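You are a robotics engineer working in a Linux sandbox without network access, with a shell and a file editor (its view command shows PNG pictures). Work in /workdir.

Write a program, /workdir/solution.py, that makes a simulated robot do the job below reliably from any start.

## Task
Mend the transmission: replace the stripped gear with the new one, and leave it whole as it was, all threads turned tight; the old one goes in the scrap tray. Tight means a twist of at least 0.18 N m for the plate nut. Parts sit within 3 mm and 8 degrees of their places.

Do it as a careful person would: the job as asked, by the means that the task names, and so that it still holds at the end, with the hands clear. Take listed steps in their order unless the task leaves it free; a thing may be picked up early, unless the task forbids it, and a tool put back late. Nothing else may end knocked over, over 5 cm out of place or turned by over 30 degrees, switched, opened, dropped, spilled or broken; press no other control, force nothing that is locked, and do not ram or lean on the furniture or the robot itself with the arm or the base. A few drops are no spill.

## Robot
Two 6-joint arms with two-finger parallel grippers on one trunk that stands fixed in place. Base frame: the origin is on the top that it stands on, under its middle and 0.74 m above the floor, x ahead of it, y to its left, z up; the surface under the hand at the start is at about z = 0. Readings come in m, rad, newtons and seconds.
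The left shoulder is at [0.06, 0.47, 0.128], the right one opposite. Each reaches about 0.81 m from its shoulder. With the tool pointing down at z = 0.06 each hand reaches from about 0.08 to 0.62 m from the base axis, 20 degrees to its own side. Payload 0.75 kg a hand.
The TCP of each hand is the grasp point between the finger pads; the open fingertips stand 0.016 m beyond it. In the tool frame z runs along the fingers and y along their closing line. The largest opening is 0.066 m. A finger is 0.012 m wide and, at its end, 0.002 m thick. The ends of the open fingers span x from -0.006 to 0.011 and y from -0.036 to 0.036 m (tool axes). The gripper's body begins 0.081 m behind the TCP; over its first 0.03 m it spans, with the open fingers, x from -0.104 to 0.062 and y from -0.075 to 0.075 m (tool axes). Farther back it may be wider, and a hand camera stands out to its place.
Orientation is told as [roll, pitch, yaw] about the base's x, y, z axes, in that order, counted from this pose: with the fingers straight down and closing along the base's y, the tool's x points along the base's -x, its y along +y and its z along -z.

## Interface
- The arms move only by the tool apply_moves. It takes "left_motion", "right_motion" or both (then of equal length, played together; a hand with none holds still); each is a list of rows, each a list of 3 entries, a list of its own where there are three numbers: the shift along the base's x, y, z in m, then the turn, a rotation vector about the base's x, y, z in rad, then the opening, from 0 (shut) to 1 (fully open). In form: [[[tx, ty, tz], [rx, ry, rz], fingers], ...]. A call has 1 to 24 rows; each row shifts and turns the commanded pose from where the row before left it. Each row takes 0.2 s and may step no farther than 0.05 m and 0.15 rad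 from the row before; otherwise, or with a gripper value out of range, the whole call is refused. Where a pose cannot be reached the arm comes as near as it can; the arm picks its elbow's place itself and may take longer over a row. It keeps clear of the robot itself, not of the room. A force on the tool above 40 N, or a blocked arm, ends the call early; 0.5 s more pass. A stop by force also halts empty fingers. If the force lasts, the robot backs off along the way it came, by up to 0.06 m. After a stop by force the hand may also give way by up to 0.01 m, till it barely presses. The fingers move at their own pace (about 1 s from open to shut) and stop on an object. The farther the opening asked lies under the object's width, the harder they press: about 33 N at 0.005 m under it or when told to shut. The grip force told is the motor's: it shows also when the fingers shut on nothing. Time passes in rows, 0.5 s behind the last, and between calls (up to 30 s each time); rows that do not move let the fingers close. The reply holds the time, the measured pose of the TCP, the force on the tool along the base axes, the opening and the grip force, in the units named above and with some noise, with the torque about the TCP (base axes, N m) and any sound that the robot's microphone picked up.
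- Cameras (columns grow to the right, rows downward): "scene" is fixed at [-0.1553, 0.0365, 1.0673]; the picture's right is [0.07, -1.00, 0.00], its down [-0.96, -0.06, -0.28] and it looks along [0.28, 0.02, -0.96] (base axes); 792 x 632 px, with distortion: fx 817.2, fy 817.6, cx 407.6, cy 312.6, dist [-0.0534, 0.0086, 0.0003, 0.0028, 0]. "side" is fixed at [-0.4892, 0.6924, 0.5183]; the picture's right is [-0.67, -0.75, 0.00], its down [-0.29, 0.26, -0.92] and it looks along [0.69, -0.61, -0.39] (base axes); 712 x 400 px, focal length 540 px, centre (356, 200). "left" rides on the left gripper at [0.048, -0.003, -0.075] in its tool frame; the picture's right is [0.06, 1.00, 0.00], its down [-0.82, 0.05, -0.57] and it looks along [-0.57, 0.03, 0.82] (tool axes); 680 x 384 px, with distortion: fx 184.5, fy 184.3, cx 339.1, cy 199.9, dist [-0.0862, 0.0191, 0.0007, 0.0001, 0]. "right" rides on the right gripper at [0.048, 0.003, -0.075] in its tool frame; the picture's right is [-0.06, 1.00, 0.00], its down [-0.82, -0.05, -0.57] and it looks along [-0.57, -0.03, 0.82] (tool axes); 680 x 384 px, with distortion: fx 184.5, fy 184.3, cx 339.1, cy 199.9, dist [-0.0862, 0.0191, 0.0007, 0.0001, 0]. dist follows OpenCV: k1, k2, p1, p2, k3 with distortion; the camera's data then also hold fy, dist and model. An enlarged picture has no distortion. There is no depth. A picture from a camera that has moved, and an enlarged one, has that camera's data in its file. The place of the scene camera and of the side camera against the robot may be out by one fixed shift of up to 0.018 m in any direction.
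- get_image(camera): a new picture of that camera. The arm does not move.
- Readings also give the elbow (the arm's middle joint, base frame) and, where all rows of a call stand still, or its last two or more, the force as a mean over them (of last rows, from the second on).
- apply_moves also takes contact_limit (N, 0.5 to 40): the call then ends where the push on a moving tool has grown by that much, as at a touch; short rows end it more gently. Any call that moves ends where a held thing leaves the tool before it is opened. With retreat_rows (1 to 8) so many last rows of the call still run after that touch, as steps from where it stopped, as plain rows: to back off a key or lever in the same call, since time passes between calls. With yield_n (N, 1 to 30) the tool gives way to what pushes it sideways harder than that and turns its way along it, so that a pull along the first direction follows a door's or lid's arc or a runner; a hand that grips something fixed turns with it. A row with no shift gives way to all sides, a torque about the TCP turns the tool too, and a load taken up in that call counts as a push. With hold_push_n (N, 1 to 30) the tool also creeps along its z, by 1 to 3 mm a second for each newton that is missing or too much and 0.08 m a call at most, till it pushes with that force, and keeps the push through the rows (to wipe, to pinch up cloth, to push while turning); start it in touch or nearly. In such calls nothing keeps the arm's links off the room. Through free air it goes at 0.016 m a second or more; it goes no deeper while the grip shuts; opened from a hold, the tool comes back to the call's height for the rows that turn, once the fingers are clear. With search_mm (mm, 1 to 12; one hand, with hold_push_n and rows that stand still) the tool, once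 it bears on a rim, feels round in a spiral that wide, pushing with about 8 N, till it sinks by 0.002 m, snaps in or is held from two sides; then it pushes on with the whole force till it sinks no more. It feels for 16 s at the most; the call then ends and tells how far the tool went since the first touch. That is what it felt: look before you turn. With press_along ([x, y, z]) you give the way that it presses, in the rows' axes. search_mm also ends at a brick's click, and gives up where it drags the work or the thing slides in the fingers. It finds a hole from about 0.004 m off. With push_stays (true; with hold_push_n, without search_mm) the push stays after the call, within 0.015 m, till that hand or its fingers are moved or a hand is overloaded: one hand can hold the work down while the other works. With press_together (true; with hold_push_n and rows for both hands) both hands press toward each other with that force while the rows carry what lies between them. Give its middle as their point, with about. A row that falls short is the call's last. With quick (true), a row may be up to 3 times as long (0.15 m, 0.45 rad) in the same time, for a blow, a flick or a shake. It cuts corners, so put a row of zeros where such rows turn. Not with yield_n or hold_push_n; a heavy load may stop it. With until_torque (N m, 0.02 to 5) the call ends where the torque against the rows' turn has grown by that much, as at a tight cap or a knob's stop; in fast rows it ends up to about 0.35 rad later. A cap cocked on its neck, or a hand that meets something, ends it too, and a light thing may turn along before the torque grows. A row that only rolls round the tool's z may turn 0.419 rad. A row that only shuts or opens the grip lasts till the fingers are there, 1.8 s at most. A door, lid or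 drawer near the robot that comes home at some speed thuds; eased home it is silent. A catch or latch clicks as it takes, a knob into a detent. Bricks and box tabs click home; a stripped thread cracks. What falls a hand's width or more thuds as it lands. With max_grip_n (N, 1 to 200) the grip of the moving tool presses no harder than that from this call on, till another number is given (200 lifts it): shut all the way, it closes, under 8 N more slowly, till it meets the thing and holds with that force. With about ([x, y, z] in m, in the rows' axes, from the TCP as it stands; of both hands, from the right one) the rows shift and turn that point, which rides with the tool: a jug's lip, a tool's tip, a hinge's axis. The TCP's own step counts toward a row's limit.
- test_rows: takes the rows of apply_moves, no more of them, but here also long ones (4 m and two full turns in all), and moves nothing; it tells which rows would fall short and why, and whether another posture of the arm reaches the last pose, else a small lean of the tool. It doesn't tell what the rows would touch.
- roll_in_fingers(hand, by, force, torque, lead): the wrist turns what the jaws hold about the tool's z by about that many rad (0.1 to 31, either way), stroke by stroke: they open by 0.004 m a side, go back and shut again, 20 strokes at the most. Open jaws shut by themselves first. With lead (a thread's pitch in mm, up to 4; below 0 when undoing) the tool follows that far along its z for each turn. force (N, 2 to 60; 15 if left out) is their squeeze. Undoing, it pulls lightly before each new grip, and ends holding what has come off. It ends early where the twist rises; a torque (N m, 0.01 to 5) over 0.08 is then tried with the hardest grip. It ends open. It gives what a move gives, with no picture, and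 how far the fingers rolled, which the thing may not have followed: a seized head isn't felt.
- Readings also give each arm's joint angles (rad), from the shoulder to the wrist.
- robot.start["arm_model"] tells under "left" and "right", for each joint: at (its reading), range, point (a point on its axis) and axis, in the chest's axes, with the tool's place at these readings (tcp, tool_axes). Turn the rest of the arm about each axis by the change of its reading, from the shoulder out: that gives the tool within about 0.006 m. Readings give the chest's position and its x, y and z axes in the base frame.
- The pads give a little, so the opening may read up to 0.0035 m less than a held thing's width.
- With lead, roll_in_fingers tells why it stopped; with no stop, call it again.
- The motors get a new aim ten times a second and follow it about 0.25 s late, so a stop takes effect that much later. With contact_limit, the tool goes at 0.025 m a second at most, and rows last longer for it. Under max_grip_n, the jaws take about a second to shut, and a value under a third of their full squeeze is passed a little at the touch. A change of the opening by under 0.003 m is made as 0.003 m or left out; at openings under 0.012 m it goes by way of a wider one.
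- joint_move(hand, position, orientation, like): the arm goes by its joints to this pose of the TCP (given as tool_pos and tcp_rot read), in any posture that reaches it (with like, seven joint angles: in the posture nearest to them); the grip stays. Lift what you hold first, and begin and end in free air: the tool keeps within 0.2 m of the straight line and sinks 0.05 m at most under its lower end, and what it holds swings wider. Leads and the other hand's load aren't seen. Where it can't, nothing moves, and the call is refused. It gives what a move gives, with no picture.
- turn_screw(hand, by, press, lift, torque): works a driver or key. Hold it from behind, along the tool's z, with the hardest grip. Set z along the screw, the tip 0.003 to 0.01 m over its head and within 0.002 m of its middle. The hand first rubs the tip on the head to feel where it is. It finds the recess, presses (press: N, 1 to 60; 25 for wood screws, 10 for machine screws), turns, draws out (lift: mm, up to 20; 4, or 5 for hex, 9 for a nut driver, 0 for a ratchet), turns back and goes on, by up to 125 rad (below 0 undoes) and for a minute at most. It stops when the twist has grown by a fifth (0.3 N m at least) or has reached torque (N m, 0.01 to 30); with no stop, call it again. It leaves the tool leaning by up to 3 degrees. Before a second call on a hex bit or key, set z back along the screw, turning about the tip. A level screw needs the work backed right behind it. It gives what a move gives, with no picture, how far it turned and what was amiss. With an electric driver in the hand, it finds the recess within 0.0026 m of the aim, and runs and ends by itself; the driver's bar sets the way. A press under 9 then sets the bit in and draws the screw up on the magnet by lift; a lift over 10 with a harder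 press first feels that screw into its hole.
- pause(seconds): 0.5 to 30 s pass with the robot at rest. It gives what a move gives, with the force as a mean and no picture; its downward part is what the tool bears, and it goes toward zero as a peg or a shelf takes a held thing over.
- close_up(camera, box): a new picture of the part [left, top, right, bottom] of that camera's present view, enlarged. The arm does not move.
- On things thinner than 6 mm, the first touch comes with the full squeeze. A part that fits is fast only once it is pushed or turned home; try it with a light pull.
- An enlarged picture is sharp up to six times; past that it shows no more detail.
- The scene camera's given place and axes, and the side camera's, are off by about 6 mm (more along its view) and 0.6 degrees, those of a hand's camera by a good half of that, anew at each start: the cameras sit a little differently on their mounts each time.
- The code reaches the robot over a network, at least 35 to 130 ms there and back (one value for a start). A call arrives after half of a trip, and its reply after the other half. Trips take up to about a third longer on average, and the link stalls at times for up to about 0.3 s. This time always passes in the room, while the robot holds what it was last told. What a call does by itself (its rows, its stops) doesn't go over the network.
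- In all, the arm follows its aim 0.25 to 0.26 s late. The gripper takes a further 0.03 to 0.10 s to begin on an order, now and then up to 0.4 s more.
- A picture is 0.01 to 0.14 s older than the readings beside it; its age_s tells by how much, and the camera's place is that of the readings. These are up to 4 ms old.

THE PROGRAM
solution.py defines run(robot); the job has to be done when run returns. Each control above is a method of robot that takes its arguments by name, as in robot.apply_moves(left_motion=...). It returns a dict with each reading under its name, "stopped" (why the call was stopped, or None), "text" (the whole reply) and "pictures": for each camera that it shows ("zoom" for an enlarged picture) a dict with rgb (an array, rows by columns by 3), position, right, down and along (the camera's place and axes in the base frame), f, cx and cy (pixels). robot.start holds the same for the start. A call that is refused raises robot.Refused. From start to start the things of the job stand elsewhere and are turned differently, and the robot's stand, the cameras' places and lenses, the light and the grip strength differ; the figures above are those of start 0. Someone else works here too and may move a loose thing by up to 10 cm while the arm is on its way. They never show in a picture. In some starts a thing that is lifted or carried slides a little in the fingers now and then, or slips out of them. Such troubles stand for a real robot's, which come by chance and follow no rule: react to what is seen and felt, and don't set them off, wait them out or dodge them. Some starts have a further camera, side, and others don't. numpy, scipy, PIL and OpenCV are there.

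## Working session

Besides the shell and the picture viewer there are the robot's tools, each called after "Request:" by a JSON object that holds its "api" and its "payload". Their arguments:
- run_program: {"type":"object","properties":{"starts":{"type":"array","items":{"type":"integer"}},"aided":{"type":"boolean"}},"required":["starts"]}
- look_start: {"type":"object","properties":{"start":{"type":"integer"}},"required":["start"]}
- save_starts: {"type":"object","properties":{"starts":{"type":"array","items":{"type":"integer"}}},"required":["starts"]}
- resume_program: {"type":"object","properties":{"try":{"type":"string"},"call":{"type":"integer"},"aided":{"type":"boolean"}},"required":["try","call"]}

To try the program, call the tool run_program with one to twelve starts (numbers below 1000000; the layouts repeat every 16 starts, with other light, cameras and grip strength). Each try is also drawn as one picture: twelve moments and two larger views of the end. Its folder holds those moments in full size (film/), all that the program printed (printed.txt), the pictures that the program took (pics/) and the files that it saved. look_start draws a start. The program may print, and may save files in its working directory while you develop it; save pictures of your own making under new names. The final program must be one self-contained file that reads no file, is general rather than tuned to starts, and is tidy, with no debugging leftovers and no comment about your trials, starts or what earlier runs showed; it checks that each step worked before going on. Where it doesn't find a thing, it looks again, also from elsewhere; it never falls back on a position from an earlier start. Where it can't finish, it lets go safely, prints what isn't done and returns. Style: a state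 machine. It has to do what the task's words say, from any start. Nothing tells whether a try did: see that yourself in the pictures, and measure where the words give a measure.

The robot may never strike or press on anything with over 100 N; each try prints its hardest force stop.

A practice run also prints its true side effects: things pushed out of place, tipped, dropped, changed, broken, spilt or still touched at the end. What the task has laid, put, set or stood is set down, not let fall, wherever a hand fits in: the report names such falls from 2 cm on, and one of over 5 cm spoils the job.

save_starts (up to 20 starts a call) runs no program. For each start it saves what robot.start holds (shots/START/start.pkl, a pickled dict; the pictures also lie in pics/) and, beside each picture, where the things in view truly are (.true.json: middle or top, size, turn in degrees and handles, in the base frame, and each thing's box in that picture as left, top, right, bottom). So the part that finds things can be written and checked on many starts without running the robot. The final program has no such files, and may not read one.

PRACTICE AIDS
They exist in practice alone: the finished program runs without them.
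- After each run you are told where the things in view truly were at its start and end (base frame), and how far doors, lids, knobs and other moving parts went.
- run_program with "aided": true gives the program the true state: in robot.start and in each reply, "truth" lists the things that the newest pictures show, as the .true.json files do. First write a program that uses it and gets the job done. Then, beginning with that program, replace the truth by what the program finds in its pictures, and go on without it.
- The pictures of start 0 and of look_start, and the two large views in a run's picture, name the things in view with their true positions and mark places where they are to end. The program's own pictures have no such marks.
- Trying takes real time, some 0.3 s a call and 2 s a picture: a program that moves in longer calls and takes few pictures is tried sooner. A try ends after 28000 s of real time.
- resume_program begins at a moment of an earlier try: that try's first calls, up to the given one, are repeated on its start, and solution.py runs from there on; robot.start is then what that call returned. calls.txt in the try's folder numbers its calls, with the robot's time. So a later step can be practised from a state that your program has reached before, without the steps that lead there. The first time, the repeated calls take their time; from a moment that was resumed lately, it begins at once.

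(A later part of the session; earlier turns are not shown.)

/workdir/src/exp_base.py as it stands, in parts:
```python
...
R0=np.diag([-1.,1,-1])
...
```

View /workdir/pics/a.png

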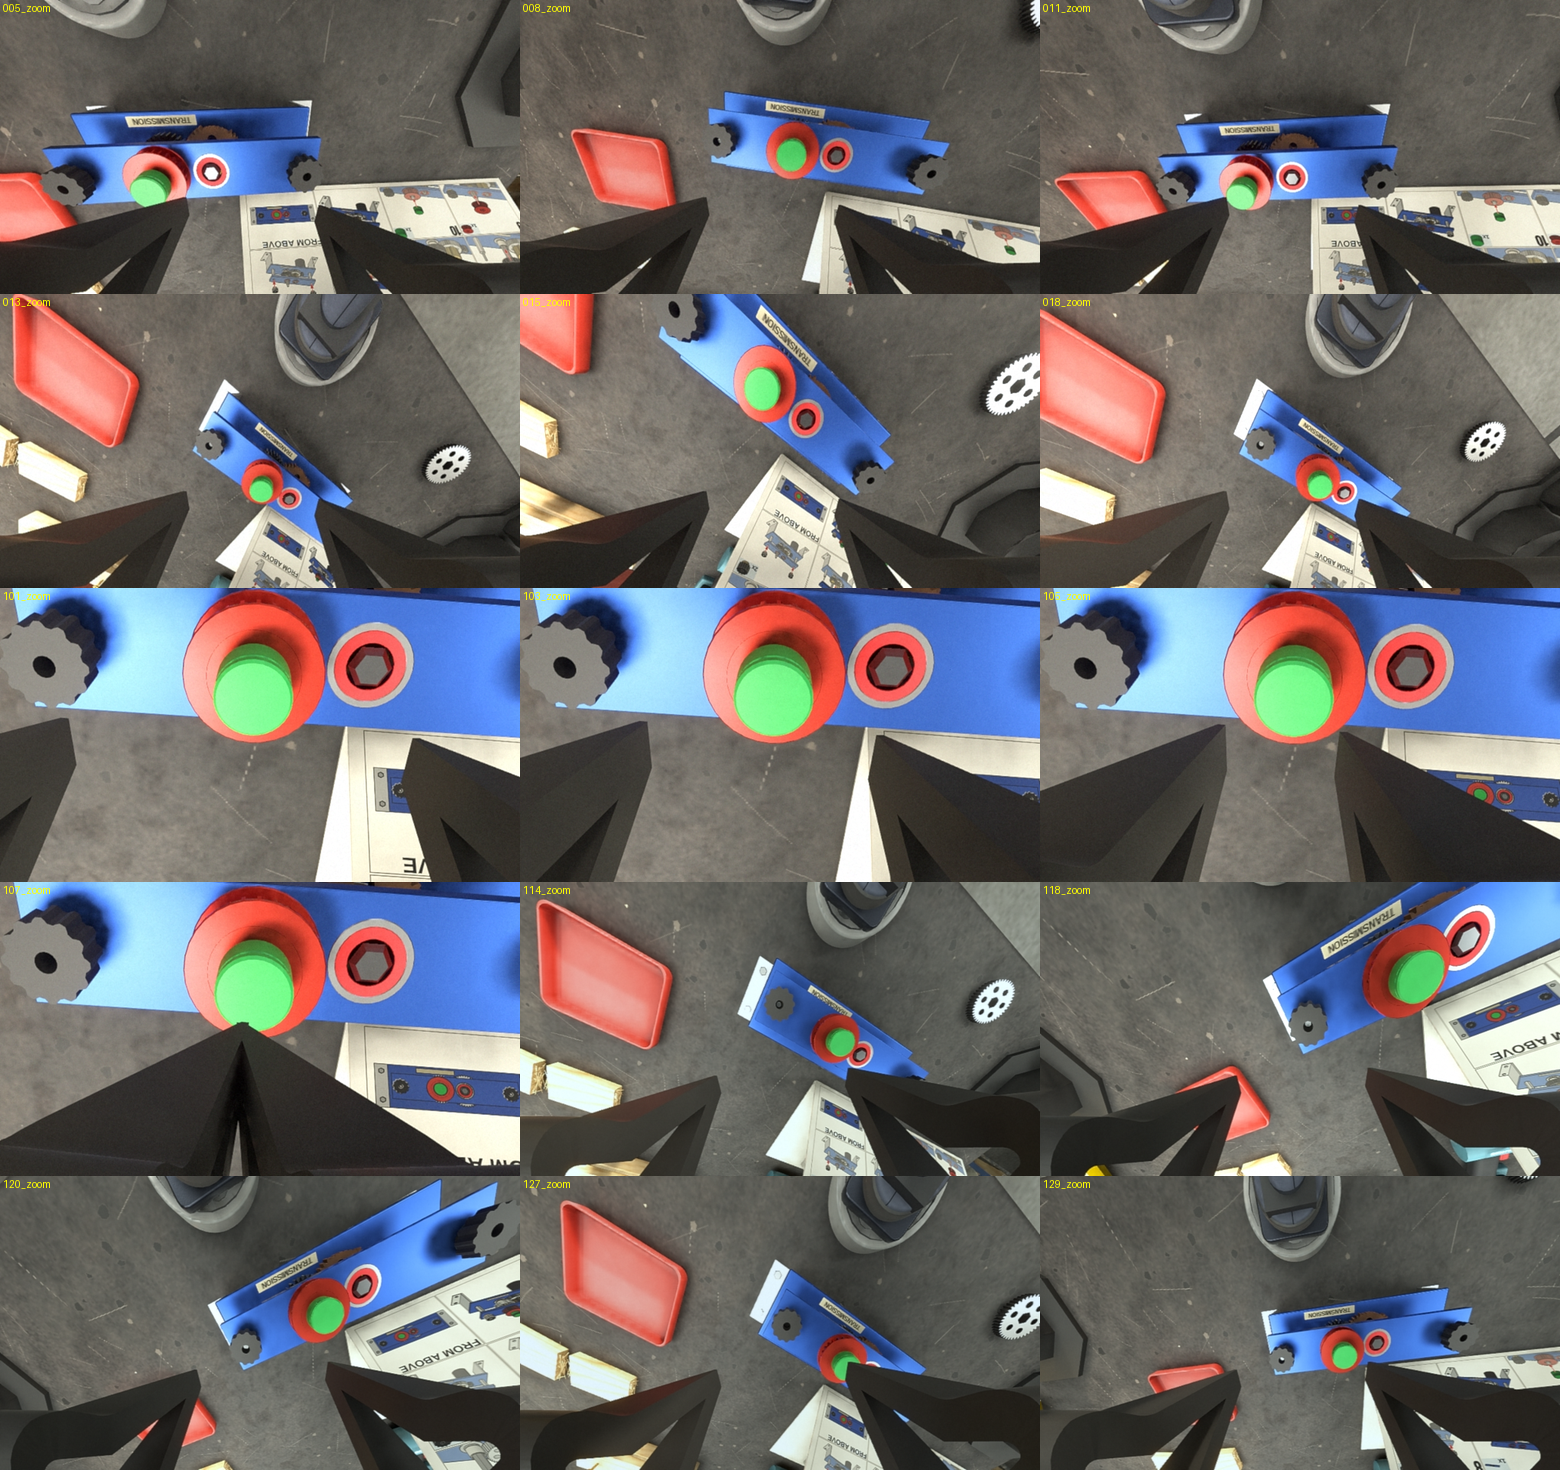

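```bash
cd /workdir; cut -c1-200 runs/004_start0/printed.txt | sed -n '1,27p;58,86p' | sed 's/ M \[[^]]*\]//; s/\[\] real.*//'; python3 - <<'E'
import pickle
d=pickle.load(open('runs/004_start0/data.pkl','rb'))
seen=set()
for x in d:
    t=x['o']['text']
    ex=[l for l in t.split('\n') if not l.startswith(('left_','right_','chest','time','left joints','right joints'))]
    if ex: print(x['side'],x.get('cmd',[0])[0],ex)
E
```

```text
go [ 0.15 -0.28  0.32] t 2.2 [0.1517, -0.2789, 0.3248] [0.011, -0.005, -0.005] F [1.3, 2.2, 2.5] w 0.066 0.0 None 
go [0.14 0.03 0.3 ] t 4.0 [0.1394, 0.0323, 0.3026] [0.012, 0.0, -0.008] F [-1.2, 9.9, -6.6] w 0.066 0.0 None 
go [0.1408 0.1041 0.2051] t 6.2 [0.1398, 0.104, 0.2024] [0.12, -0.047, -0.087] F [1.6, -7.3, 1.4] w 0.066 0.1 None 
go [0.14 0.03 0.3 ] t 7.9 [0.1408, 0.0295, 0.3018] [0.108, -0.052, -0.089] F [-1.0, 8.9, -5.5] w 0.066 0.1 None 
go [0.1629 0.0391 0.2335] t 9.7 [0.1626, 0.0382, 0.2263] [-0.096, 0.054, 0.047] F [2.3, -7.9, 3.8] w 0.066 0.0 None 
go [0.1281 0.0846 0.2162] t 11.4 [0.1266, 0.0845, 0.2124] [-0.005, -0.085, -0.115] F [1.0, -8.3, 1.6] w 0.066 0.1 None 
go [0.1192 0.0215 0.2475] t 13.7 [0.1195, 0.0239, 0.2479] [-0.056, -0.021, 0.578] F [-1.6, 7.6, -4.0] w 0.066 0.0 None 
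go [0.1723 0.077  0.2329] t 15.6 [0.1713, 0.0757, 0.2276] [-0.042, -0.1, 0.564] F [1.4, -8.5, 2.3] w 0.066 0.1 None 
go [0.1411 0.0039 0.2386] t 17.5 [0.1418, 0.0062, 0.2399] [0.064, 0.009, 0.497] F [-1.5, 9.2, -4.8] w 0.066 0.1 None 
go [0.1078 0.0534 0.2272] t 19.4 [0.109, 0.0527, 0.2241] [-0.089, 0.017, 0.426] F [0.6, -8.0, 2.6] w 0.066 0.1 None 
go [0.1465 0.0212 0.2538] t 21.1 [0.1455, 0.0245, 0.2538] [0.003, -0.007, 0.305] F [-1.7, 6.7, -4.5] w 0.066 0.0 None 
go [0.1154 0.0884 0.2428] t 22.9 [0.1154, 0.0873, 0.2378] [0.079, -0.091, 0.361] F [1.3, -7.2, 3.0] w 0.066 0.1 None 
go [ 1.184e-01 -2.000e-04  2.549e-01] t 25.1 [0.1165, 0.0013, 0.2556] [0.084, 0.084, -0.035] F [-2.3, 10.7, -5.2] w 0.066 0.0 None 
go [ 0.1242 -0.0091  0.2402] t 26.7 [0.1212, -0.0076, 0.2431] [0.045, 0.075, -0.263] F [0.2, -2.1, 3.2] w 0.066 0.1 None 
go [0.1201 0.0667 0.2514] t 28.6 [0.1191, 0.0647, 0.2468] [0.128, -0.082, -0.026] F [1.1, -9.5, 3.3] w 0.066 0.0 None 
go [0.1676 0.0407 0.2363] t 30.9 [0.166, 0.0397, 0.2306] [-0.1, 0.023, 0.501] F [2.6, -8.5, 2.9] w 0.066 0.2 None 
go [0.1629 0.0963 0.2412] t 33.6 [0.161, 0.0942, 0.2383] [-0.059, 0.066, -0.347] F [1.8, -7.0, 1.6] w 0.066 0.0 None 
go [ 0.1632 -0.0025  0.2528] t 35.7 [0.162, 0.0001, 0.2521] [-0.084, -0.028, -0.225] F [-1.5, 8.1, -5.7] w 0.066 0.0 None 
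go [0.1534 0.0114 0.2227] t 37.4 [0.1537, 0.0119, 0.2147] [-0.101, -0.058, -0.098] F [2.6, -9.9, 2.5] w 0.066 0.1 None 
go [0.1124 0.066  0.2216] t 39.3 [0.1138, 0.0641, 0.2175] [0.061, 0.032, -0.085] F [1.4, -8.6, 0.6] w 0.066 0.0 None 
go [0.1657 0.0659 0.2517] t 41.2 [0.1637, 0.0651, 0.2428] [-0.021, 0.024, -0.36] F [0.0, -0.6, -3.5] w 0.066 0.1 None 
go [0.1747 0.0192 0.213 ] t 43.5 [0.1729, 0.0226, 0.2133] [-0.1, -0.066, 0.316] F [-1.1, 6.5, -2.5] w 0.066 0.1 None 
go [0.1539 0.0054 0.2213] t 45.4 [0.1526, 0.0075, 0.2212] [-0.017, 0.035, -0.047] F [-1.4, 2.1, -0.5] w 0.066 0.0 None 
go [0.1461 0.0908 0.2459] t 47.3 [0.1444, 0.0898, 0.2431] [-0.021, -0.007, -0.155] F [2.0, -8.0, 2.7] w 0.066 0.1 None 
go [0.1127 0.0144 0.2149] t 49.2 [0.1114, 0.019, 0.2157] [-0.044, -0.05, 0.085] F [-0.5, 6.0, -2.1] w 0.066 0.1 None 
go [0.14  0.036 0.21 ] t 50.9 [0.1388, 0.0344, 0.2035] [0.009, -0.005, 0.002] F [1.2, -8.6, 0.1] w 0.066 0.0 None 
go [0.16  0.036 0.21 ] t 51.8 [0.158, 0.0384, 0.2038] [0.009, -0.003, 0.004] F [-0.9, 3.0, -2.3] w 0.066 0.1 None 
go [0.173  0.022  0.2504] t 93.2 [0.1738, -0.0086, 0.244] [0.051, 0.04, 0.496] F [2.3, 10.1, 3.9] w 0.066 0.1 None 
go [0.14 0.03 0.3 ] t 94.5 [0.1401, -0.0027, 0.3032] [0.067, 0.025, 0.501] F [-0.7, -8.7, -6.0] w 0.066 0.0 None 
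go [0.1533 0.     0.2004] t 97.1 [0.1541, -0.0311, 0.1963] [-0.018, -0.085, -0.438] F [1.2, 8.9, 3.2] w 0.066 0.1 None 
go [0.1404 0.0228 0.2157] t 98.8 [0.141, -0.0123, 0.2131] [0.052, -0.012, -0.424] F [-0.1, -3.3, -2.6] w 0.066 0.1 None 
go [ 0.1725 -0.0079  0.2157] t 101.3 [0.1732, -0.0387, 0.2112] [0.07, -0.084, 0.279] F [2.5, 8.7, 3.1] w 0.066 0.1 None 
go [ 0.1181 -0.0086  0.2112] t 103.2 [0.1199, -0.0395, 0.2073] [0.08, -0.023, 0.565] F [1.2, 7.3, 0.8] w 0.066 0.1 None 
go [0.1488 0.0155 0.2315] t 104.9 [0.1492, -0.0174, 0.2326] [-0.038, -0.021, 0.53] F [-1.6, -8.5, -4.6] w 0.066 0.1 None 
go [0.1191 0.0391 0.2481] t 107.2 [0.1208, 0.0058, 0.2505] [-0.028, 0.017, -0.141] F [-0.9, -9.4, -5.6] w 0.066 0.0 None 
go [0.1317 0.0003 0.1962] t 109.1 [0.1319, -0.0314, 0.1906] [-0.016, 0.098, -0.258] F [1.2, 8.9, 2.3] w 0.066 0.1 None 
go [ 0.1574 -0.0046  0.2096] t 110.8 [0.1579, -0.0354, 0.2055] [0.08, -0.127, -0.228] F [1.4, 6.9, 1.2] w 0.066 0.1 None 
go [ 0.1749 -0.019   0.2544] t 112.9 [0.175, -0.0525, 0.256] [0.031, 0.07, 0.154] F [-2.1, -5.6, -5.6] w 0.066 0.0 None 
go [0.1304 0.0209 0.1969] t 114.8 [0.1309, -0.0123, 0.2003] [-0.011, -0.038, -0.023] F [-1.0, -2.7, 1.0] w 0.066 0.0 None 
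go [ 0.1139 -0.0222  0.2343] t 116.5 [0.1138, -0.0502, 0.2303] [-0.029, 0.063, 0.128] F [1.3, 8.7, 1.9] w 0.066 0.1 None 
go [0.1653 0.0186 0.2371] t 118.6 [0.1645, -0.0142, 0.2386] [-0.051, 0.058, -0.293] F [-1.5, -5.9, -3.4] w 0.066 0.1 None 
go [0.1103 0.037  0.2328] t 120.8 [0.1108, 0.0069, 0.2252] [0.05, 0.012, 0.129] F [1.0, 10.7, 3.8] w 0.066 0.0 None 
go [ 0.1074 -0.0251  0.2422] t 122.7 [0.1077, -0.0543, 0.2387] [0.012, -0.071, 0.543] F [1.0, 7.3, 3.0] w 0.066 0.1 None 
go [0.1158 0.0008 0.2051] t 125.5 [0.1163, -0.0335, 0.2076] [0.054, -0.07, -0.434] F [-0.9, -6.2, -2.5] w 0.066 0.0 None 
go [ 0.1082 -0.026   0.2084] t 128.4 [0.1095, -0.0571, 0.2053] [0.005, -0.005, 0.546] F [1.1, 7.1, 1.2] w 0.066 0.1 None 
go [0.1718 0.0237 0.242 ] t 131.5 [0.1714, -0.0106, 0.2442] [0.091, 0.087, -0.564] F [-2.2, -7.8, -3.6] w 0.066 0.0 None 
go [ 0.1133 -0.0112  0.2016] t 133.4 [0.1138, -0.0427, 0.1973] [0.012, -0.075, -0.284] F [-0.2, 7.8, 2.7] w 0.066 0.0 None 
go [ 0.1252 -0.0322  0.2469] t 135.3 [0.1262, -0.0627, 0.2417] [0.025, 0.004, -0.557] F [0.3, 1.4, -1.7] w 0.066 0.1 None 
go [0.1351 0.0148 0.2059] t 137.2 [0.1369, -0.019, 0.2084] [-0.021, -0.129, -0.506] F [-0.4, -7.4, -4.0] w 0.066 0.0 None 
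go [ 0.1202 -0.0068  0.2274] t 138.9 [0.1233, -0.0379, 0.2233] [0.08, -0.07, -0.573] F [1.2, 7.5, 2.7] w 0.066 0.2 None 
go [0.14  0.036 0.21 ] t 141.2 [0.1406, 0.0019, 0.2111] [0.005, -0.012, -0.002] F [-0.4, -7.8, -2.5] w 0.066 0.0 None 
go [0.16  0.036 0.21 ] t 142.1 [0.1616, 0.0006, 0.2109] [0.003, -0.011, -0.007] F [-1.9, -7.8, -3.8] w 0.066 0.0 None 
go [0.14  0.036 0.21 ] t 143.5 [0.1418, 0.0035, 0.2089] [-0.002, -0.009, 0.003] F [0.9, 6.2, 3.0] w 0.066 0.0 None 
go [0.12  0.036 0.21 ] t 144.4 [0.122, 0.0043, 0.202] [-0.017, -0.007, 0.005] F [0.8, 11.2, 2.1] w 0.066 0.0 None 
go [0.14  0.036 0.21 ] t 145.8 [0.1419, 0.0022, 0.2049] [-0.009, -0.009, -0.005] F [-1.1, -4.2, -2.8] w 0.066 0.1 None 
go [0.14  0.056 0.21 ] t 146.7 [0.1429, 0.022, 0.2106] [0.003, -0.011, 0.0] F [-0.3, -9.3, -4.6] w 0.066 0.0 None 
```

```bash
cd /workdir; python3 - <<'E'
import pickle,cv2,numpy as np
d=pickle.load(open('runs/004_start0/data.pkl','rb'))
a=cv2.resize(d[22]['pic']['rgb'],None,fx=2.3,fy=2.3,interpolation=cv2.INTER_CUBIC)
b=cv2.resize(d[35]['pic']['rgb'],None,fx=2.3,fy=2.3,interpolation=cv2.INTER_CUBIC)
cv2.imwrite('pics/a.png',np.vstack([a[150:750],b[:700]])[...,::-1])
print({k:v for k,v in d[35]['pic'].items() if k!='rgb'})
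print({k:v for k,v in d[22]['pic'].items() if k!='rgb'})
E
```

```text
{'position': array([0.0904, 0.0347, 0.2823]), 'right': array([-0.0556,  0.9984,  0.0071]), 'down': array([0.8143, 0.0412, 0.579 ]), 'along': array([ 0.5778,  0.038 , -0.8153]), 'f': 671.4, 'cx': 336.5, 'cy': 302.4, 'age_s': 0.022}
{'position': array([0.0899, 0.0311, 0.2776]), 'right': array([-0.0604,  0.9981,  0.0078]), 'down': array([0.8141, 0.0447, 0.579 ]), 'along': array([ 0.5776,  0.0413, -0.8153]), 'f': 257.7, 'cx': 338.6, 'cy': 308.7, 'age_s': 0.036}
```

View /workdir/pics/a.png

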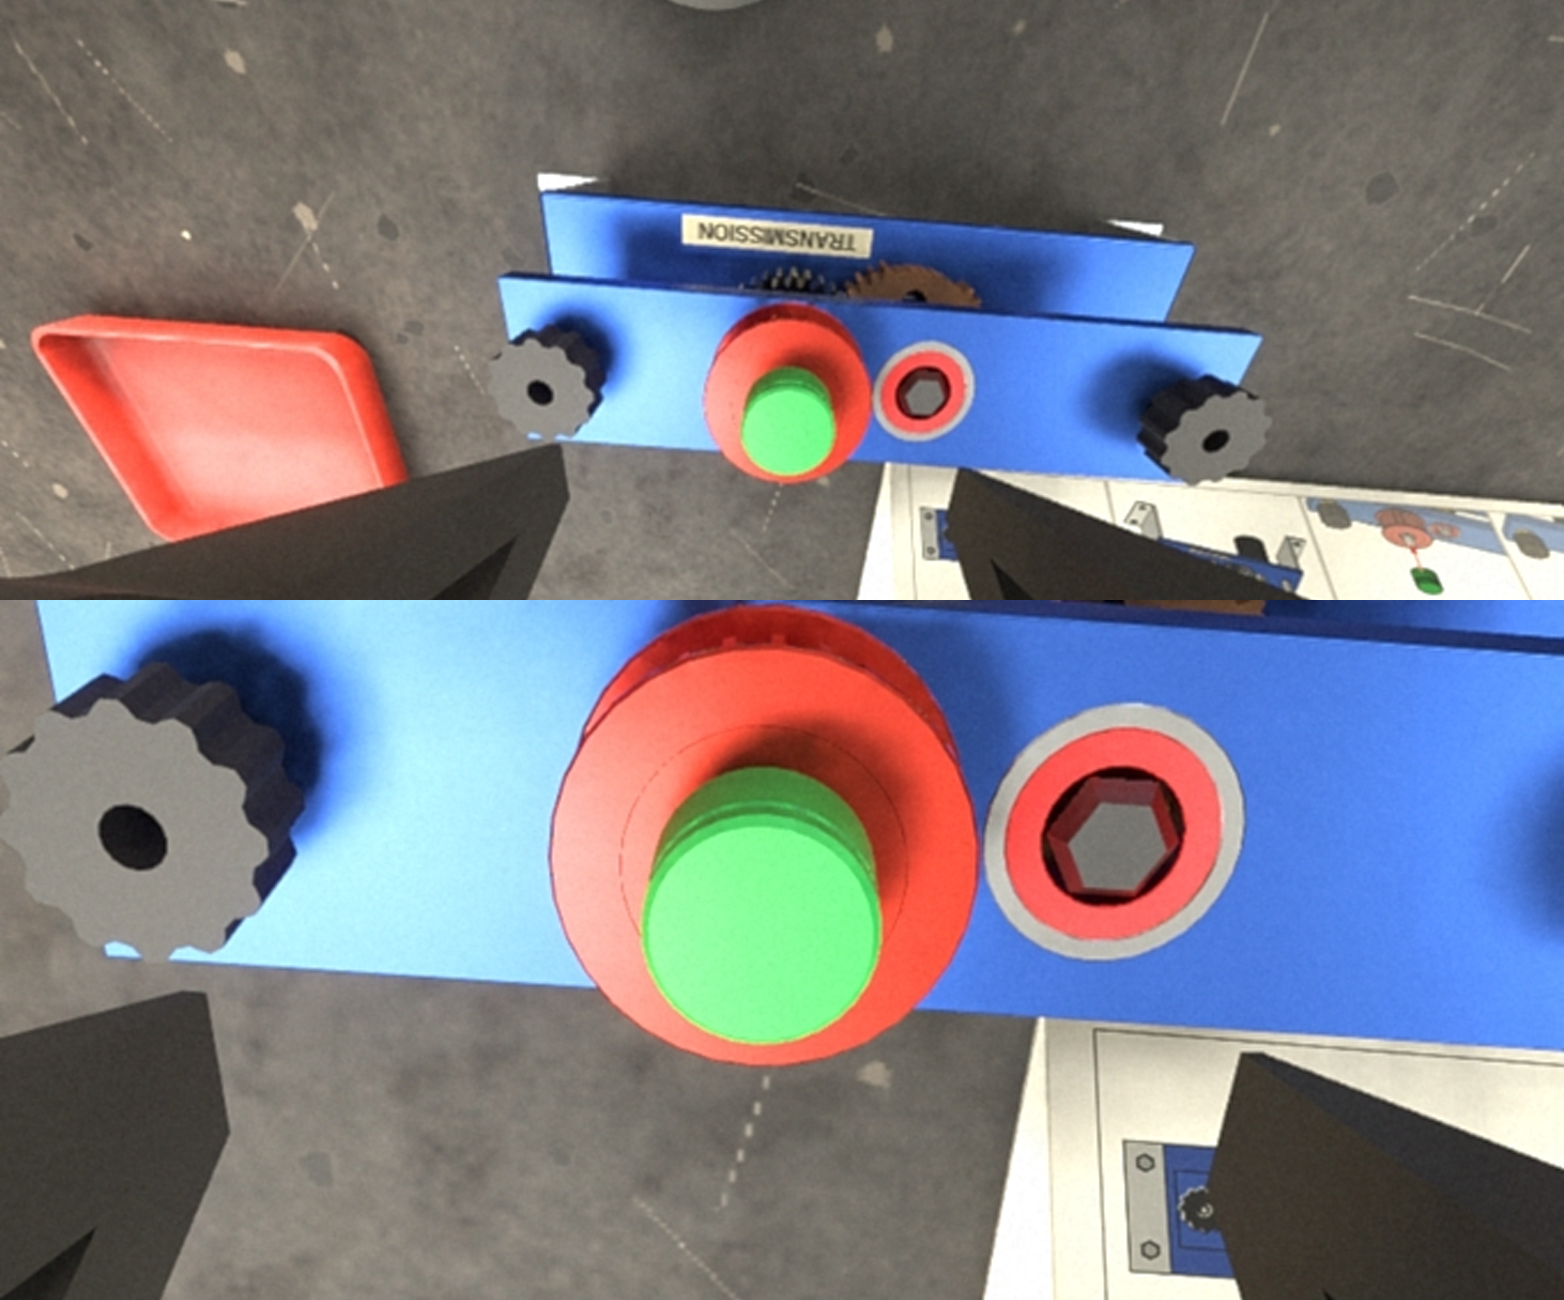

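```bash
cd /workdir; cat > src/vis0.py <<'E'
import numpy as np, cv2
from scipy.spatial.transform import Rotation as Rot
def rot(w): return Rot.from_rotvec(w).as_matrix()
class View:
    def __init__(s,pic):
        s.rgb=pic['rgb'];s.img=pic['rgb'].astype(np.float32)
        R=np.array([pic['right'],pic['down'],pic['along']],float).T
        u,_,vt=np.linalg.svd(R);s.R=u@vt;s.p=np.array(pic['position'],float)
        s.R0=s.R.copy();s.p0=s.p.copy()
        s.f=pic['f'];s.c=np.array([pic['cx'],pic['cy']])-0.5
    def proj(s,P,R=None,p=None):
        Q=(P-(s.p if p is None else p))@(s.R if R is None else R)
        return Q[...,:2]/Q[...,2:]*s.f+s.c
    def sample(s,uv,img=None):
        uv=uv.astype(np.float32)
        return cv2.remap(s.img if img is None else img,uv[...,0],uv[...,1],cv2.INTER_CUBIC,borderMode=cv2.BORDER_REPLICATE)
    def back(s,uv,z):
        d=np.concatenate([(np.array(uv,float)-s.c)/s.f,np.ones(np.shape(uv)[:-1]+(1,))],-1)@s.R.T
        return s.p+d*((z-s.p[2])/d[...,2:])
def chans(c):
    r,g,b=c[...,0],c[...,1],c[...,2];t=r+g+b+30
    l=np.log(t)/3
    return np.stack([(b-r)/t*1.5,(r-np.maximum(g,b))/t*1.5,(g-np.maximum(r,b))/t*3,(np.minimum(r,g)-b)/t*2.5,l,-l],-1)
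BLUE,RED,GREEN,YELLOW,LIGHT,DARK,ANY=range(7)
def line(a,b,inw,ch,n=None):
    a,b=np.array(a,float),np.array(b,float);n=n or max(3,int(np.linalg.norm(b-a)/0.003))
    t=(np.arange(n)+.5)/n;d=(b-a)/np.linalg.norm(b-a)
    return np.c_[a+t[:,None]*(b-a),np.tile(d,(n,1)),np.tile(inw,(n,1)),np.full(n,ch)]
def circle(x,y,z,r,ch,n=32,sg=1,a0=0,a1=2*np.pi):
    a=a0+(np.arange(n)+.5)/n*(a1-a0);c,s=np.cos(a),np.sin(a);o=0*a
    return np.c_[x+r*c,y+r*s,z+o,-s,c,o,-c*sg,-s*sg,o,o+ch]
def normals(v,E):
    uv=v.proj(E[:,:3]);t=v.proj(E[:,:3]+1e-4*E[:,3:6])-uv;t/=np.linalg.norm(t,axis=1,keepdims=True)+1e-12
    n=np.c_[-t[:,1],t[:,0]];i=v.proj(E[:,:3]+1e-4*E[:,6:9])-uv
    n*=-np.sign((n*i).sum(1))[:,None]
    return uv,t,n
def search(v,E,w,thr=0.05):
    uv,t,n=normals(v,E);H,W=v.img.shape[:2]
    s=np.arange(-w-2,w+2.01,.5)
    pr=sum(v.sample(uv[:,None]+s[None,:,None]*n[:,None]+k*t[:,None]) for k in(-1,0,1))/3
    pr=np.maximum(pr,0)
    C=chans(pr);ch=E[:,9].astype(int)
    g=np.linalg.norm(pr[:,2:]-pr[:,:-2],axis=2)[:,2:-2]
    D=C[:,:-6]-C[:,6:]
    D=np.concatenate([D,np.abs(D[...,:5]).max(-1,keepdims=True)],-1)
    d=np.take_along_axis(D,ch[:,None,None],2)[...,0];s=s[3:-3]
    peak=np.zeros_like(g,bool);peak[:,1:-1]=(g[:,1:-1]>=g[:,:-2])&(g[:,1:-1]>g[:,2:])
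    sc=np.where(peak&(d>thr),np.sqrt(np.minimum(d,.25).clip(0)*g)*np.exp(-.5*(s/w)**2),0)
    k=sc.argmax(1).clip(1,len(s)-2);i=np.arange(len(E))
    a,b,c=g[i,k-1],g[i,k],g[i,k+1]
    off=s[k]+.25*(a-c)/np.minimum(a-2*b+c,-1e-6)
    ok=(sc[i,k]>0)&(uv[:,0]>3)&(uv[:,0]<W-4)&(uv[:,1]>3)&(uv[:,1]<H-4)
    return uv+off[:,None]*n,n,ok
def hidden(P,c,cyls,boxes):
    d=c-P;h=np.zeros(len(P),bool)
    for x,y,r,z0,z1 in cyls:
        t0=((z0-P[:,2])/d[:,2]).clip(0.002);t1=((z1-P[:,2])/d[:,2])
        q=P[:,:2]-[x,y];t=(-(q*d[:,:2]).sum(1)/(d[:,:2]**2).sum(1)).clip(t0,np.maximum(t0,t1))
        h|=(t1>t0)&(np.linalg.norm(q+t[:,None]*d[:,:2],axis=1)<r)
    for lo,hi in boxes:
        a=(np.array(lo)-P)/d;b=(np.array(hi)-P)/d
        h|=np.maximum(np.minimum(a,b).max(1),0.003)<np.maximum(a,b).min(1)
    return h
def fitcam(v,E,ws,occ=None):
    for w in ws:
        F=E if occ is None else E[~hidden(E[:,:3],v.p,*occ)]
        q,n,ok=search(v,F,w);P=F[ok,:3];q=q[ok];n=n[ok]
        for it in range(4):
            f=lambda x:((v.proj(P,rot(x[:3])@v.R,v.p+x[3:])-q)*n).sum(1)
            r=f(np.zeros(6));J=np.array([(f(e*1e-6)-r)/1e-6 for e in np.eye(6)]).T
            W=1/(1+(r/(w*.2))**2)**2
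            x=-np.linalg.solve(J.T@(W[:,None]*J)+np.diag([1e2]*3+[1e4]*3),J.T@(W*r))
            v.R=rot(x[:3])@v.R;v.p=v.p+x[3:]
    return r,F,ok
def coarse(v,E,span=.13,step=.008):
    C=chans(cv2.GaussianBlur(v.img,(0,0),1.5));H,W=C.shape[:2]
    uv,t,n=normals(v,E);ch=E[:,9].astype(int);k=ch<4;E=E[k];n=n[k];ch=ch[k];best=(-1,)
    for a in np.arange(-span,span,step):
        for b in np.arange(-span,span,step):
            R=rot([a,b,0])@v.R;u=v.proj(E[:,:3],R)
            f=lambda u:C[u[:,1].round().astype(int).clip(0,H-1),u[:,0].round().astype(int).clip(0,W-1),ch]
            sc=(f(u-3*n)-f(u+3*n)).clip(0,.3).sum()
            if sc>best[0]: best=(sc,R)
    v.R=best[1]
def draw(v,E,k=2,ok=None):
    im=cv2.resize(v.rgb,None,fx=k,fy=k,interpolation=cv2.INTER_CUBIC).copy()
    for i,u in enumerate((v.proj(E[:,:3])+.5)*k-.5):
        if np.abs(u).max()<1e4: cv2.circle(im,(int(u[0]*16),int(u[1]*16)),16,(255,255,0) if ok is None or ok[i] else (255,0,255),-1,cv2.LINE_AA,4)
    return im
E
cat > src/fit1.py <<'E'
import sys;sys.path.insert(0,'src')
from vis0 import *
import pickle
d=pickle.load(open('runs/004_start0/data.pkl','rb'))
X,Y=.14,.06
def model(m):
    E=[line([X+.022,Y-.1,.117],[X+.022,Y+.1,.117],[-1,0,0],BLUE),line([X-.022,Y-.1,.117],[X-.022,Y+.1,.117],[1,0,0],LIGHT),
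       circle(X,Y-.024,.135,.021,RED),circle(X,Y-.024,.151,.0105,GREEN,a0=-1.3,a1=1.3,n=12),circle(X,Y+.014,.117,.0143,BLUE,sg=-1),circle(X,Y+.014,.117,.0115,RED)]
    for s in(-1,1): E+=[line([X-.022,Y+s*.1,.117],[X+.022,Y+s*.1,.117],[0,-s,0],BLUE),circle(X,Y+s*.086,.137,.003,DARK,n=10)]
    return np.vstack(E)
occ=([(X,Y-.024,.0205,.117,.135),(X,Y-.024,.011,.135,.1505),(X,Y+.086,.013,.117,.1365),(X,Y-.086,.013,.117,.1365)],[])
E=model(0);ims=[];out={}
for i,x in enumerate(d):
    if 'finger' in x: continue
    v=View(x['pic']);coarse(v,E[~hidden(E[:,:3],v.p,*occ)]);r,F,ok=fitcam(v,E,[10,8,6,4,3,2,2],occ)
    out[i]=(v.R,v.p)
    print(i,x['side'],len(r),np.median(abs(r)).round(2),((v.p-v.p0)*1e3).round(1),np.degrees(Rot.from_matrix(v.R@v.R0.T).as_rotvec()).round(2))
    if i in(0,4,22,40): ims.append(draw(v,F,1,ok))
    if i in (22,0):
        pass
cv2.imwrite('pics/a.png',np.vstack([np.hstack(ims[:2]),np.hstack(ims[2:])])[...,::-1])
v=View(d[22]['pic']);v.R,v.p=out[22]
for z in (.062,.066,.070):
  print(z,(v.back(np.array([[541,343],[1193,392],[684,365],[873,379],[869,407],[682,391]])/2.3,z)-[X,Y,0]).round(4).tolist())
pickle.dump(out,open('pics/poses0.pkl','wb'))
E
time python3 src/fit1.py
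```

```text
0 left 227 0.16 [-7.7  2.2  0.8] [-1.59 -1.09  0.27]
1 left 242 0.35 [-2.9 -1.1  0.9] [-0.46  0.71  0.59]
2 left 225 0.15 [-7.4  1.6  1. ] [-1.53 -0.76  0.26]
3 left 224 0.13 [-10.2   0.4   2.3] [-1.68 -0.98  0.33]
4 left 216 0.38 [-4.6 -3.6  0.4] [-0.35  0.35  0.45]
5 left 210 0.17 [-10.5   1.    2.8] [-1.6  -1.22  0.57]
6 left 208 0.15 [-8.6  0.5  2.1] [-1.64 -0.68  0.25]
7 left 247 0.16 [-10.3   0.8   2.6] [-1.42 -1.12  0.51]
8 left 237 0.11 [-7.8  0.6  2.1] [-1.55 -0.58  0.3 ]
9 left 238 0.17 [-7.6  1.   2.7] [-1.16 -0.6   0.64]
10 left 243 0.17 [-7.4  1.6  2. ] [-1.09 -0.79  0.6 ]
11 left 237 0.12 [-7.2  2.3  1.9] [-1.56 -0.64  0.32]
12 left 206 0.41 [-2.4 -5.7 -1.5] [0.47 1.07 0.44]
13 left 206 0.15 [-3.9  3.3  0.9] [-1.47 -0.14  0.58]
14 left 240 0.4 [ 0.1 -2.1 -0.8] [0.08 1.23 0.65]
15 left 237 0.15 [-8.5  1.4  2.4] [-1.39 -1.06  0.42]
16 left 207 0.13 [-7.1  1.2  2.3] [-1.29 -0.63  0.4 ]
17 left 211 0.2 [-3.1  3.2  1.5] [-1.48  0.08  0.56]
18 left 224 0.25 [-8.9 -0.8  2.6] [-1.23 -0.97  0.39]
19 left 244 0.17 [-9.7  0.9  2.6] [-1.23 -1.31  0.51]
20 left 242 0.13 [-8.8  2.7  1.2] [-1.49 -1.27  0.43]
21 left 196 0.13 [-7.1 -0.   2.3] [-1.2  -0.34  0.45]
22 left 238 0.21 [-7.7  0.4  2.2] [-1.21 -0.85  0.44]
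23 left 241 0.2 [-8.2  0.6  2.2] [-1.2  -0.95  0.44]
24 left 240 0.17 [-8.4  0.8  2. ] [-1.26 -1.06  0.41]
25 left 241 0.15 [-8.1  0.9  2.2] [-1.31 -0.9   0.42]
26 left 236 0.16 [-7.6  1.9  2.6] [-1.66 -0.7   0.34]
27 left 238 0.22 [-8.2  0.6  2.2] [-1.22 -0.97  0.44]
28 left 235 0.19 [-7.5  1.9  2.2] [-1.58 -0.79  0.38]
29 left 239 0.2 [-7.4  1.9  2.4] [-1.66 -0.67  0.34]
30 left 244 0.14 [-8.3  0.8  2.1] [-1.28 -0.98  0.43]
31 left 241 0.15 [-8.3  0.6  2.1] [-1.23 -0.99  0.44]
32 left 242 0.2 [-8.6  0.7  2.1] [-1.25 -1.02  0.42]
33 left 242 0.18 [-8.3  0.6  2.2] [-1.2  -1.03  0.43]
34 left 239 0.16 [-8.3  0.8  2.1] [-1.26 -1.03  0.43]
39 right 117 0.45 [12.9 -6.4 -0.4] [0.59 5.25 0.09]
40 right 150 0.32 [-1.1 -0.6  7.8] [-3.17  0.89  2.22]
41 right 233 0.18 [-1.4 -7.4  7.6] [-0.86  0.39  3.17]
42 right 153 0.45 [ 5.8 -5.3 -0.5] [0.38 2.31 2.29]
43 right 109 0.43 [23.4 -2.2  5.5] [2.49 6.56 3.01]
44 right 137 0.33 [12.9 -1.3  4. ] [-0.86  3.44  3.76]
45 right 243 0.15 [ 0.2 -8.7  6.9] [-0.44  0.62  3.57]
46 right 146 0.22 [-5.2  7.2  5.4] [-3.79 -1.33  2.64]
47 right 181 0.2 [ 1.  -7.1  3.8] [-0.67  0.52  3.14]
48 right 125 0.62 [ 16.8  -5.9 -12.4] [2.49 6.47 1.57]
49 right 205 0.18 [ 1.7 -6.8  8.3] [-1.01  1.07  3.12]
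50 right 86 0.38 [23.  18.1 20.5] [-4.62  7.55  1.1 ]
51 right 137 0.7 [ 13.1 -10.7  -4.1] [1.99 5.29 2.05]
52 right 188 0.12 [ 3.8 -7.5  7.6] [-0.59  1.1   3.42]
53 right 115 0.21 [ 3.8 -3.8  6.1] [-1.07  0.81  3.05]
54 right 206 0.14 [-0.1 -7.   7.4] [-1.1   0.94  3.02]
55 right 110 0.14 [ 4.2 -2.7  7.8] [-1.11  0.98  3.1 ]
56 right 111 0.6 [15.2 -5.8 -5.6] [-0.    6.24  1.14]
57 right 179 0.21 [-1.1 -6.8  3.8] [-0.7   0.05  3.14]
58 right 188 0.13 [-3.  -7.6  7.2] [-0.6   0.48  3.25]
59 right 171 0.43 [-1.3  1.2  5.8] [-3.58  0.96  1.94]
60 right 202 0.14 [-1.3 -7.   7. ] [-1.15  0.79  3.04]
61 right 235 0.22 [ 0.1 -7.8  7.7] [-0.6   0.35  3.32]
62 right 228 0.18 [ 0.1 -7.4  8.3] [-0.74  0.45  3.27]
63 right 229 0.22 [ 1.5 -7.8  8.1] [-0.63  0.86  3.29]
64 right 221 0.17 [ 0.6 -6.7  8.2] [-0.89  0.65  3.23]
65 right 234 0.13 [ 0.7 -7.7  8. ] [-0.67  0.58  3.32]
66 right 228 0.15 [ 0.5 -7.6  8. ] [-0.67  0.58  3.31]
67 right 224 0.14 [ 1.2 -7.6  8.2] [-0.61  0.71  3.29]
68 right 239 0.17 [ 0.3 -7.1  8.2] [-0.88  0.51  3.3 ]
69 right 219 0.15 [ 0.8 -6.7  8.2] [-0.95  0.61  3.19]
70 right 223 0.17 [ 0.9 -6.9  8.2] [-0.85  0.62  3.24]
71 right 226 0.16 [ 1.2 -7.8  8.2] [-0.62  0.74  3.31]
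72 right 226 0.19 [ 0.7 -7.7  7.8] [-0.59  0.56  3.3 ]
73 right 226 0.16 [ 1.1 -7.2  8.1] [-0.76  0.64  3.29]
0.062 [[-0.0355, -0.1048, 0.062], [-0.0364, 0.105, 0.062], [-0.0326, -0.0599, 0.062], [-0.0329, 0.001, 0.062], [-0.0247, 0.001, 0.062], [-0.0251, -0.0608, 0.062]]
0.066 [[-0.0359, -0.1034, 0.066], [-0.0368, 0.1026, 0.066], [-0.033, -0.0593, 0.066], [-0.0333, 0.0005, 0.066], [-0.0253, 0.0005, 0.066], [-0.0257, -0.0602, 0.066]]
0.07 [[-0.0363, -0.102, 0.07], [-0.0372, 0.1001, 0.07], [-0.0335, -0.0588, 0.07], [-0.0338, -0.0001, 0.07], [-0.0259, -0.0001, 0.07], [-0.0263, -0.0596, 0.07]]
real	0m5.021s
user	0m4.904s
sys	0m0.252s
```

View /workdir/pics/a.png

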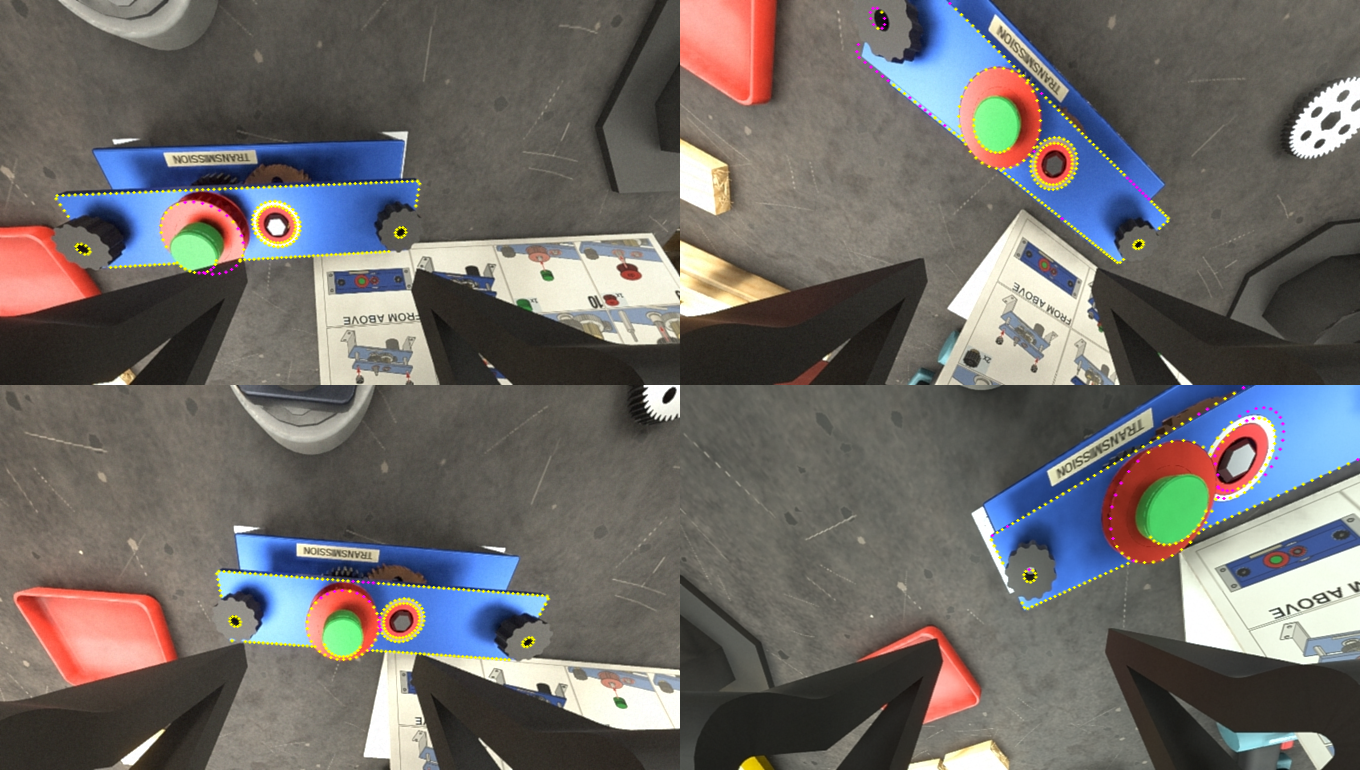

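```bash
cd /workdir; cat > src/fit2.py <<'E'
import sys;sys.path.insert(0,'src')
from vis0 import *
import pickle
from scipy.optimize import least_squares
X,Y=.14,.06
m0=dict(pw=.022,pl=.1,zp=.135,rp=.021,zk=.1505,rk=.0105,r1=.0143,r2=.0115,zr=.117,ym=.014,yo=-.024,zn=.137,rn=.003,bw=.037,bl=.101,bz=.068,bz0=.063,br=.0012,lx0=-.0337,lx1=-.026,ly0=-.059,ly1=.0002,lz=.068,pz0=.108)
def silh(m,c,ax,sg,hw,hl,z0,z1,r,n):
    # silhouette of a rounded slab side
    o=np.array([X,Y,0.]);e=np.eye(3)[ax];t=np.eye(3)[1-ax]
    out=(c-o)[ax]*sg-(hw-r);z=z1-r
    if out>r: z=z0+r
    d=np.array([out,c[2]-z]);L=np.linalg.norm(d);d/=L
    nn=np.array([d[1],-d[0]]);nn=nn*np.sqrt(1-(r/L)**2)+d*r/L
    q=o+e*sg*(hw-r+r*nn[0])+[0,0,z+r*nn[1]]
    return line(q-t*(hl-.003),q+t*(hl-.003),-sg*e*nn[0]-[0,0,nn[1]],BLUE,n)
def model(m,c):
    g=type('m',(),m)
    E=[line([X+g.pw,Y-g.pl,.117],[X+g.pw,Y+g.pl,.117],[-1,0,0],BLUE,60),line([X-g.pw,Y-g.pl,.117],[X-g.pw,Y+g.pl,.117],[1,0,0],LIGHT,60),
       circle(X,Y+g.yo,g.zp,g.rp,RED),circle(X,Y+g.yo,g.zk,g.rk,GREEN,a0=-1.1,a1=1.1,n=12),circle(X,Y+g.ym,g.zr,g.r1,BLUE,sg=-1),circle(X,Y+g.ym,g.zr,g.r2,RED)]
    for s in(-1,1): E+=[line([X-g.pw,Y+s*g.pl,.117],[X+g.pw,Y+s*g.pl,.117],[0,-s,0],BLUE,14),circle(X,Y+s*.086,g.zn,g.rn,DARK,n=10),
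        silh(m,c,0,s,g.bw,g.bl,g.bz0,g.bz,g.br,60),silh(m,c,1,s,g.bl,g.bw,g.bz0,g.bz,g.br,24)]
    E+=[line([X+g.lx0,Y+g.ly0,g.lz],[X+g.lx0,Y+g.ly1,g.lz],[-1,0,0],BLUE,20),line([X+g.lx1,Y+g.ly0,g.lz],[X+g.lx1,Y+g.ly1,g.lz],[1,0,0],BLUE,20),
        line([X+g.lx0,Y+g.ly0,g.lz],[X+g.lx1,Y+g.ly0,g.lz],[0,-1,0],BLUE,4),line([X+g.lx0,Y+g.ly1,g.lz],[X+g.lx1,Y+g.ly1,g.lz],[0,1,0],BLUE,4)]
    return np.vstack(E)
occ=([(X,Y-.024,.0205,.117,.1345),(X,Y-.024,.010,.135,.150),(X,Y+.086,.013,.117,.136),(X,Y-.086,.013,.117,.136)],[([X-.0215,Y-.0995,.108],[X+.0215,Y+.0995,.1165])])
def run(name):
    d=pickle.load(open(f'runs/{name}/data.pkl','rb'));V=[];rng=np.random.default_rng(0);last={}
    for i,x in enumerate(d):
        if 'finger' in x: continue
        v=View(x['pic']);best=None
        for k in range(12):
            if k==0 and x['side'] in last: w,t=last[x['side']];v.R=w@v.R0;v.p=v.p0+t
            else:
                v.R=rot(rng.normal(0,.035,3))@v.R0;v.p=v.p0+rng.normal(0,.005,3);E=model(m0,v.p);coarse(v,E[~hidden(E[:,:3],v.p,*occ)],.16,.01)
            E=model(m0,v.p);r,F,ok=fitcam(v,E,[10,8,6,4,3,2,2],occ);sc=(abs(r)<.5).sum()
            if best is None or sc>best[0]: best=(sc,v.R,v.p,np.median(abs(r)))
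            if sc>.8*len(r) and k<1: break
        _,v.R,v.p,med=best
        if med<.25: last[x['side']]=(v.R@v.R0.T,v.p-v.p0)
        v.x=x;v.i=i;V.append(v)
    return V
if __name__=='__main__':
    V=run('004_start0')+run('004_start9');m=dict(m0);keys=[k for k in m]
    for it in range(4):
        H=np.zeros((len(keys),)*2);b=np.zeros(len(keys))
        for v in V:
            E=model(m,v.p);r,_,_=fitcam(v,E,[2,2],occ);v.med=np.median(abs(r));v.n=len(r)
            if v.med>.3: continue
            q,n,ok=search(v,E,2);ok&=~hidden(E[:,:3],v.p,*occ)
            def f(x,mm): return ((v.proj(model(mm,v.p)[ok,:3],rot(x[:3])@v.R,v.p+x[3:])-q[ok])*n[ok]).sum(1)
            z=np.zeros(6);r=f(z,m);A=np.array([(f(e*1e-6,m)-r)/1e-6 for e in np.eye(6)]).T
            B=np.array([(f(z,{**m,k:m[k]+1e-6})-r)/1e-6 for k in keys]).T
            W=1/(1+(r/.5)**2);A*=W[:,None];B*=W[:,None];r=r*W
            Pm=np.linalg.pinv(A);B=B-A@(Pm@B);r=r-A@(Pm@r);H+=B.T@B;b+=B.T@r
        dx=-np.linalg.solve(H+np.eye(len(keys))*1e5,b)
        for k,e in zip(keys,dx): m[k]+=e
        print({k:round(m[k]*1e3,2) for k in m},np.mean([v.med for v in V]),sum(v.med>.3 for v in V))
    pickle.dump([dict(side=v.x['side'],o=v.x['o'],cmd=v.x['cmd'],R=v.R,p=v.p,R0=v.R0,p0=v.p0,med=v.med,n=v.n) for v in V],open('pics/poses.pkl','wb'))
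E
time python3 src/fit2.py | sed 's/np.float64//g'
```

```text
{'pw': (21.92), 'pl': (100.03), 'zp': (135.42), 'rp': (21.09), 'zk': (151.11), 'rk': (10.62), 'r1': (14.2), 'r2': (11.67), 'zr': (117.4), 'ym': (13.85), 'yo': (-24.13), 'zn': (137.28), 'rn': (3.03), 'bw': (36.8), 'bl': (101.13), 'bz': (68.31), 'bz0': (61.03), 'br': (0.99), 'lx0': (-33.88), 'lx1': (-26.08), 'ly0': (-59.55), 'ly1': (0.13), 'lz': (67.54), 'pz0': (108.0)} 0.264086491934919 30
{'pw': (21.88), 'pl': (100.02), 'zp': (135.5), 'rp': (21.16), 'zk': (151.21), 'rk': (10.82), 'r1': (14.17), 'r2': (11.76), 'zr': (117.56), 'ym': (13.78), 'yo': (-24.19), 'zn': (137.34), 'rn': (3.05), 'bw': (36.68), 'bl': (101.35), 'bz': (69.04), 'bz0': (59.13), 'br': (1.84), 'lx0': (-34.04), 'lx1': (-26.03), 'ly0': (-60.08), 'ly1': (0.15), 'lz': (67.13), 'pz0': (108.0)} 0.17780143405374713 6
{'pw': (21.86), 'pl': (100.01), 'zp': (135.45), 'rp': (21.22), 'zk': (151.16), 'rk': (10.96), 'r1': (14.15), 'r2': (11.79), 'zr': (117.62), 'ym': (13.77), 'yo': (-24.22), 'zn': (137.33), 'rn': (3.07), 'bw': (36.64), 'bl': (101.65), 'bz': (70.52), 'bz0': (57.69), 'br': (4.02), 'lx0': (-34.18), 'lx1': (-25.97), 'ly0': (-60.26), 'ly1': (0.18), 'lz': (66.88), 'pz0': (108.0)} 0.151321381462836 1
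{'pw': (21.86), 'pl': (99.97), 'zp': (135.31), 'rp': (21.27), 'zk': (151.02), 'rk': (11.04), 'r1': (14.15), 'r2': (11.81), 'zr': (117.63), 'ym': (13.75), 'yo': (-24.24), 'zn': (137.28), 'rn': (3.07), 'bw': (36.66), 'bl': (102.02), 'bz': (71.7), 'bz0': (57.74), 'br': (6.1), 'lx0': (-34.18), 'lx1': (-25.91), 'ly0': (-60.29), 'ly1': (0.18), 'lz': (66.75), 'pz0': (108.0)} 0.12664557080666958 0
real	2m9.896s
user	2m5.339s
sys	0m4.674s
```

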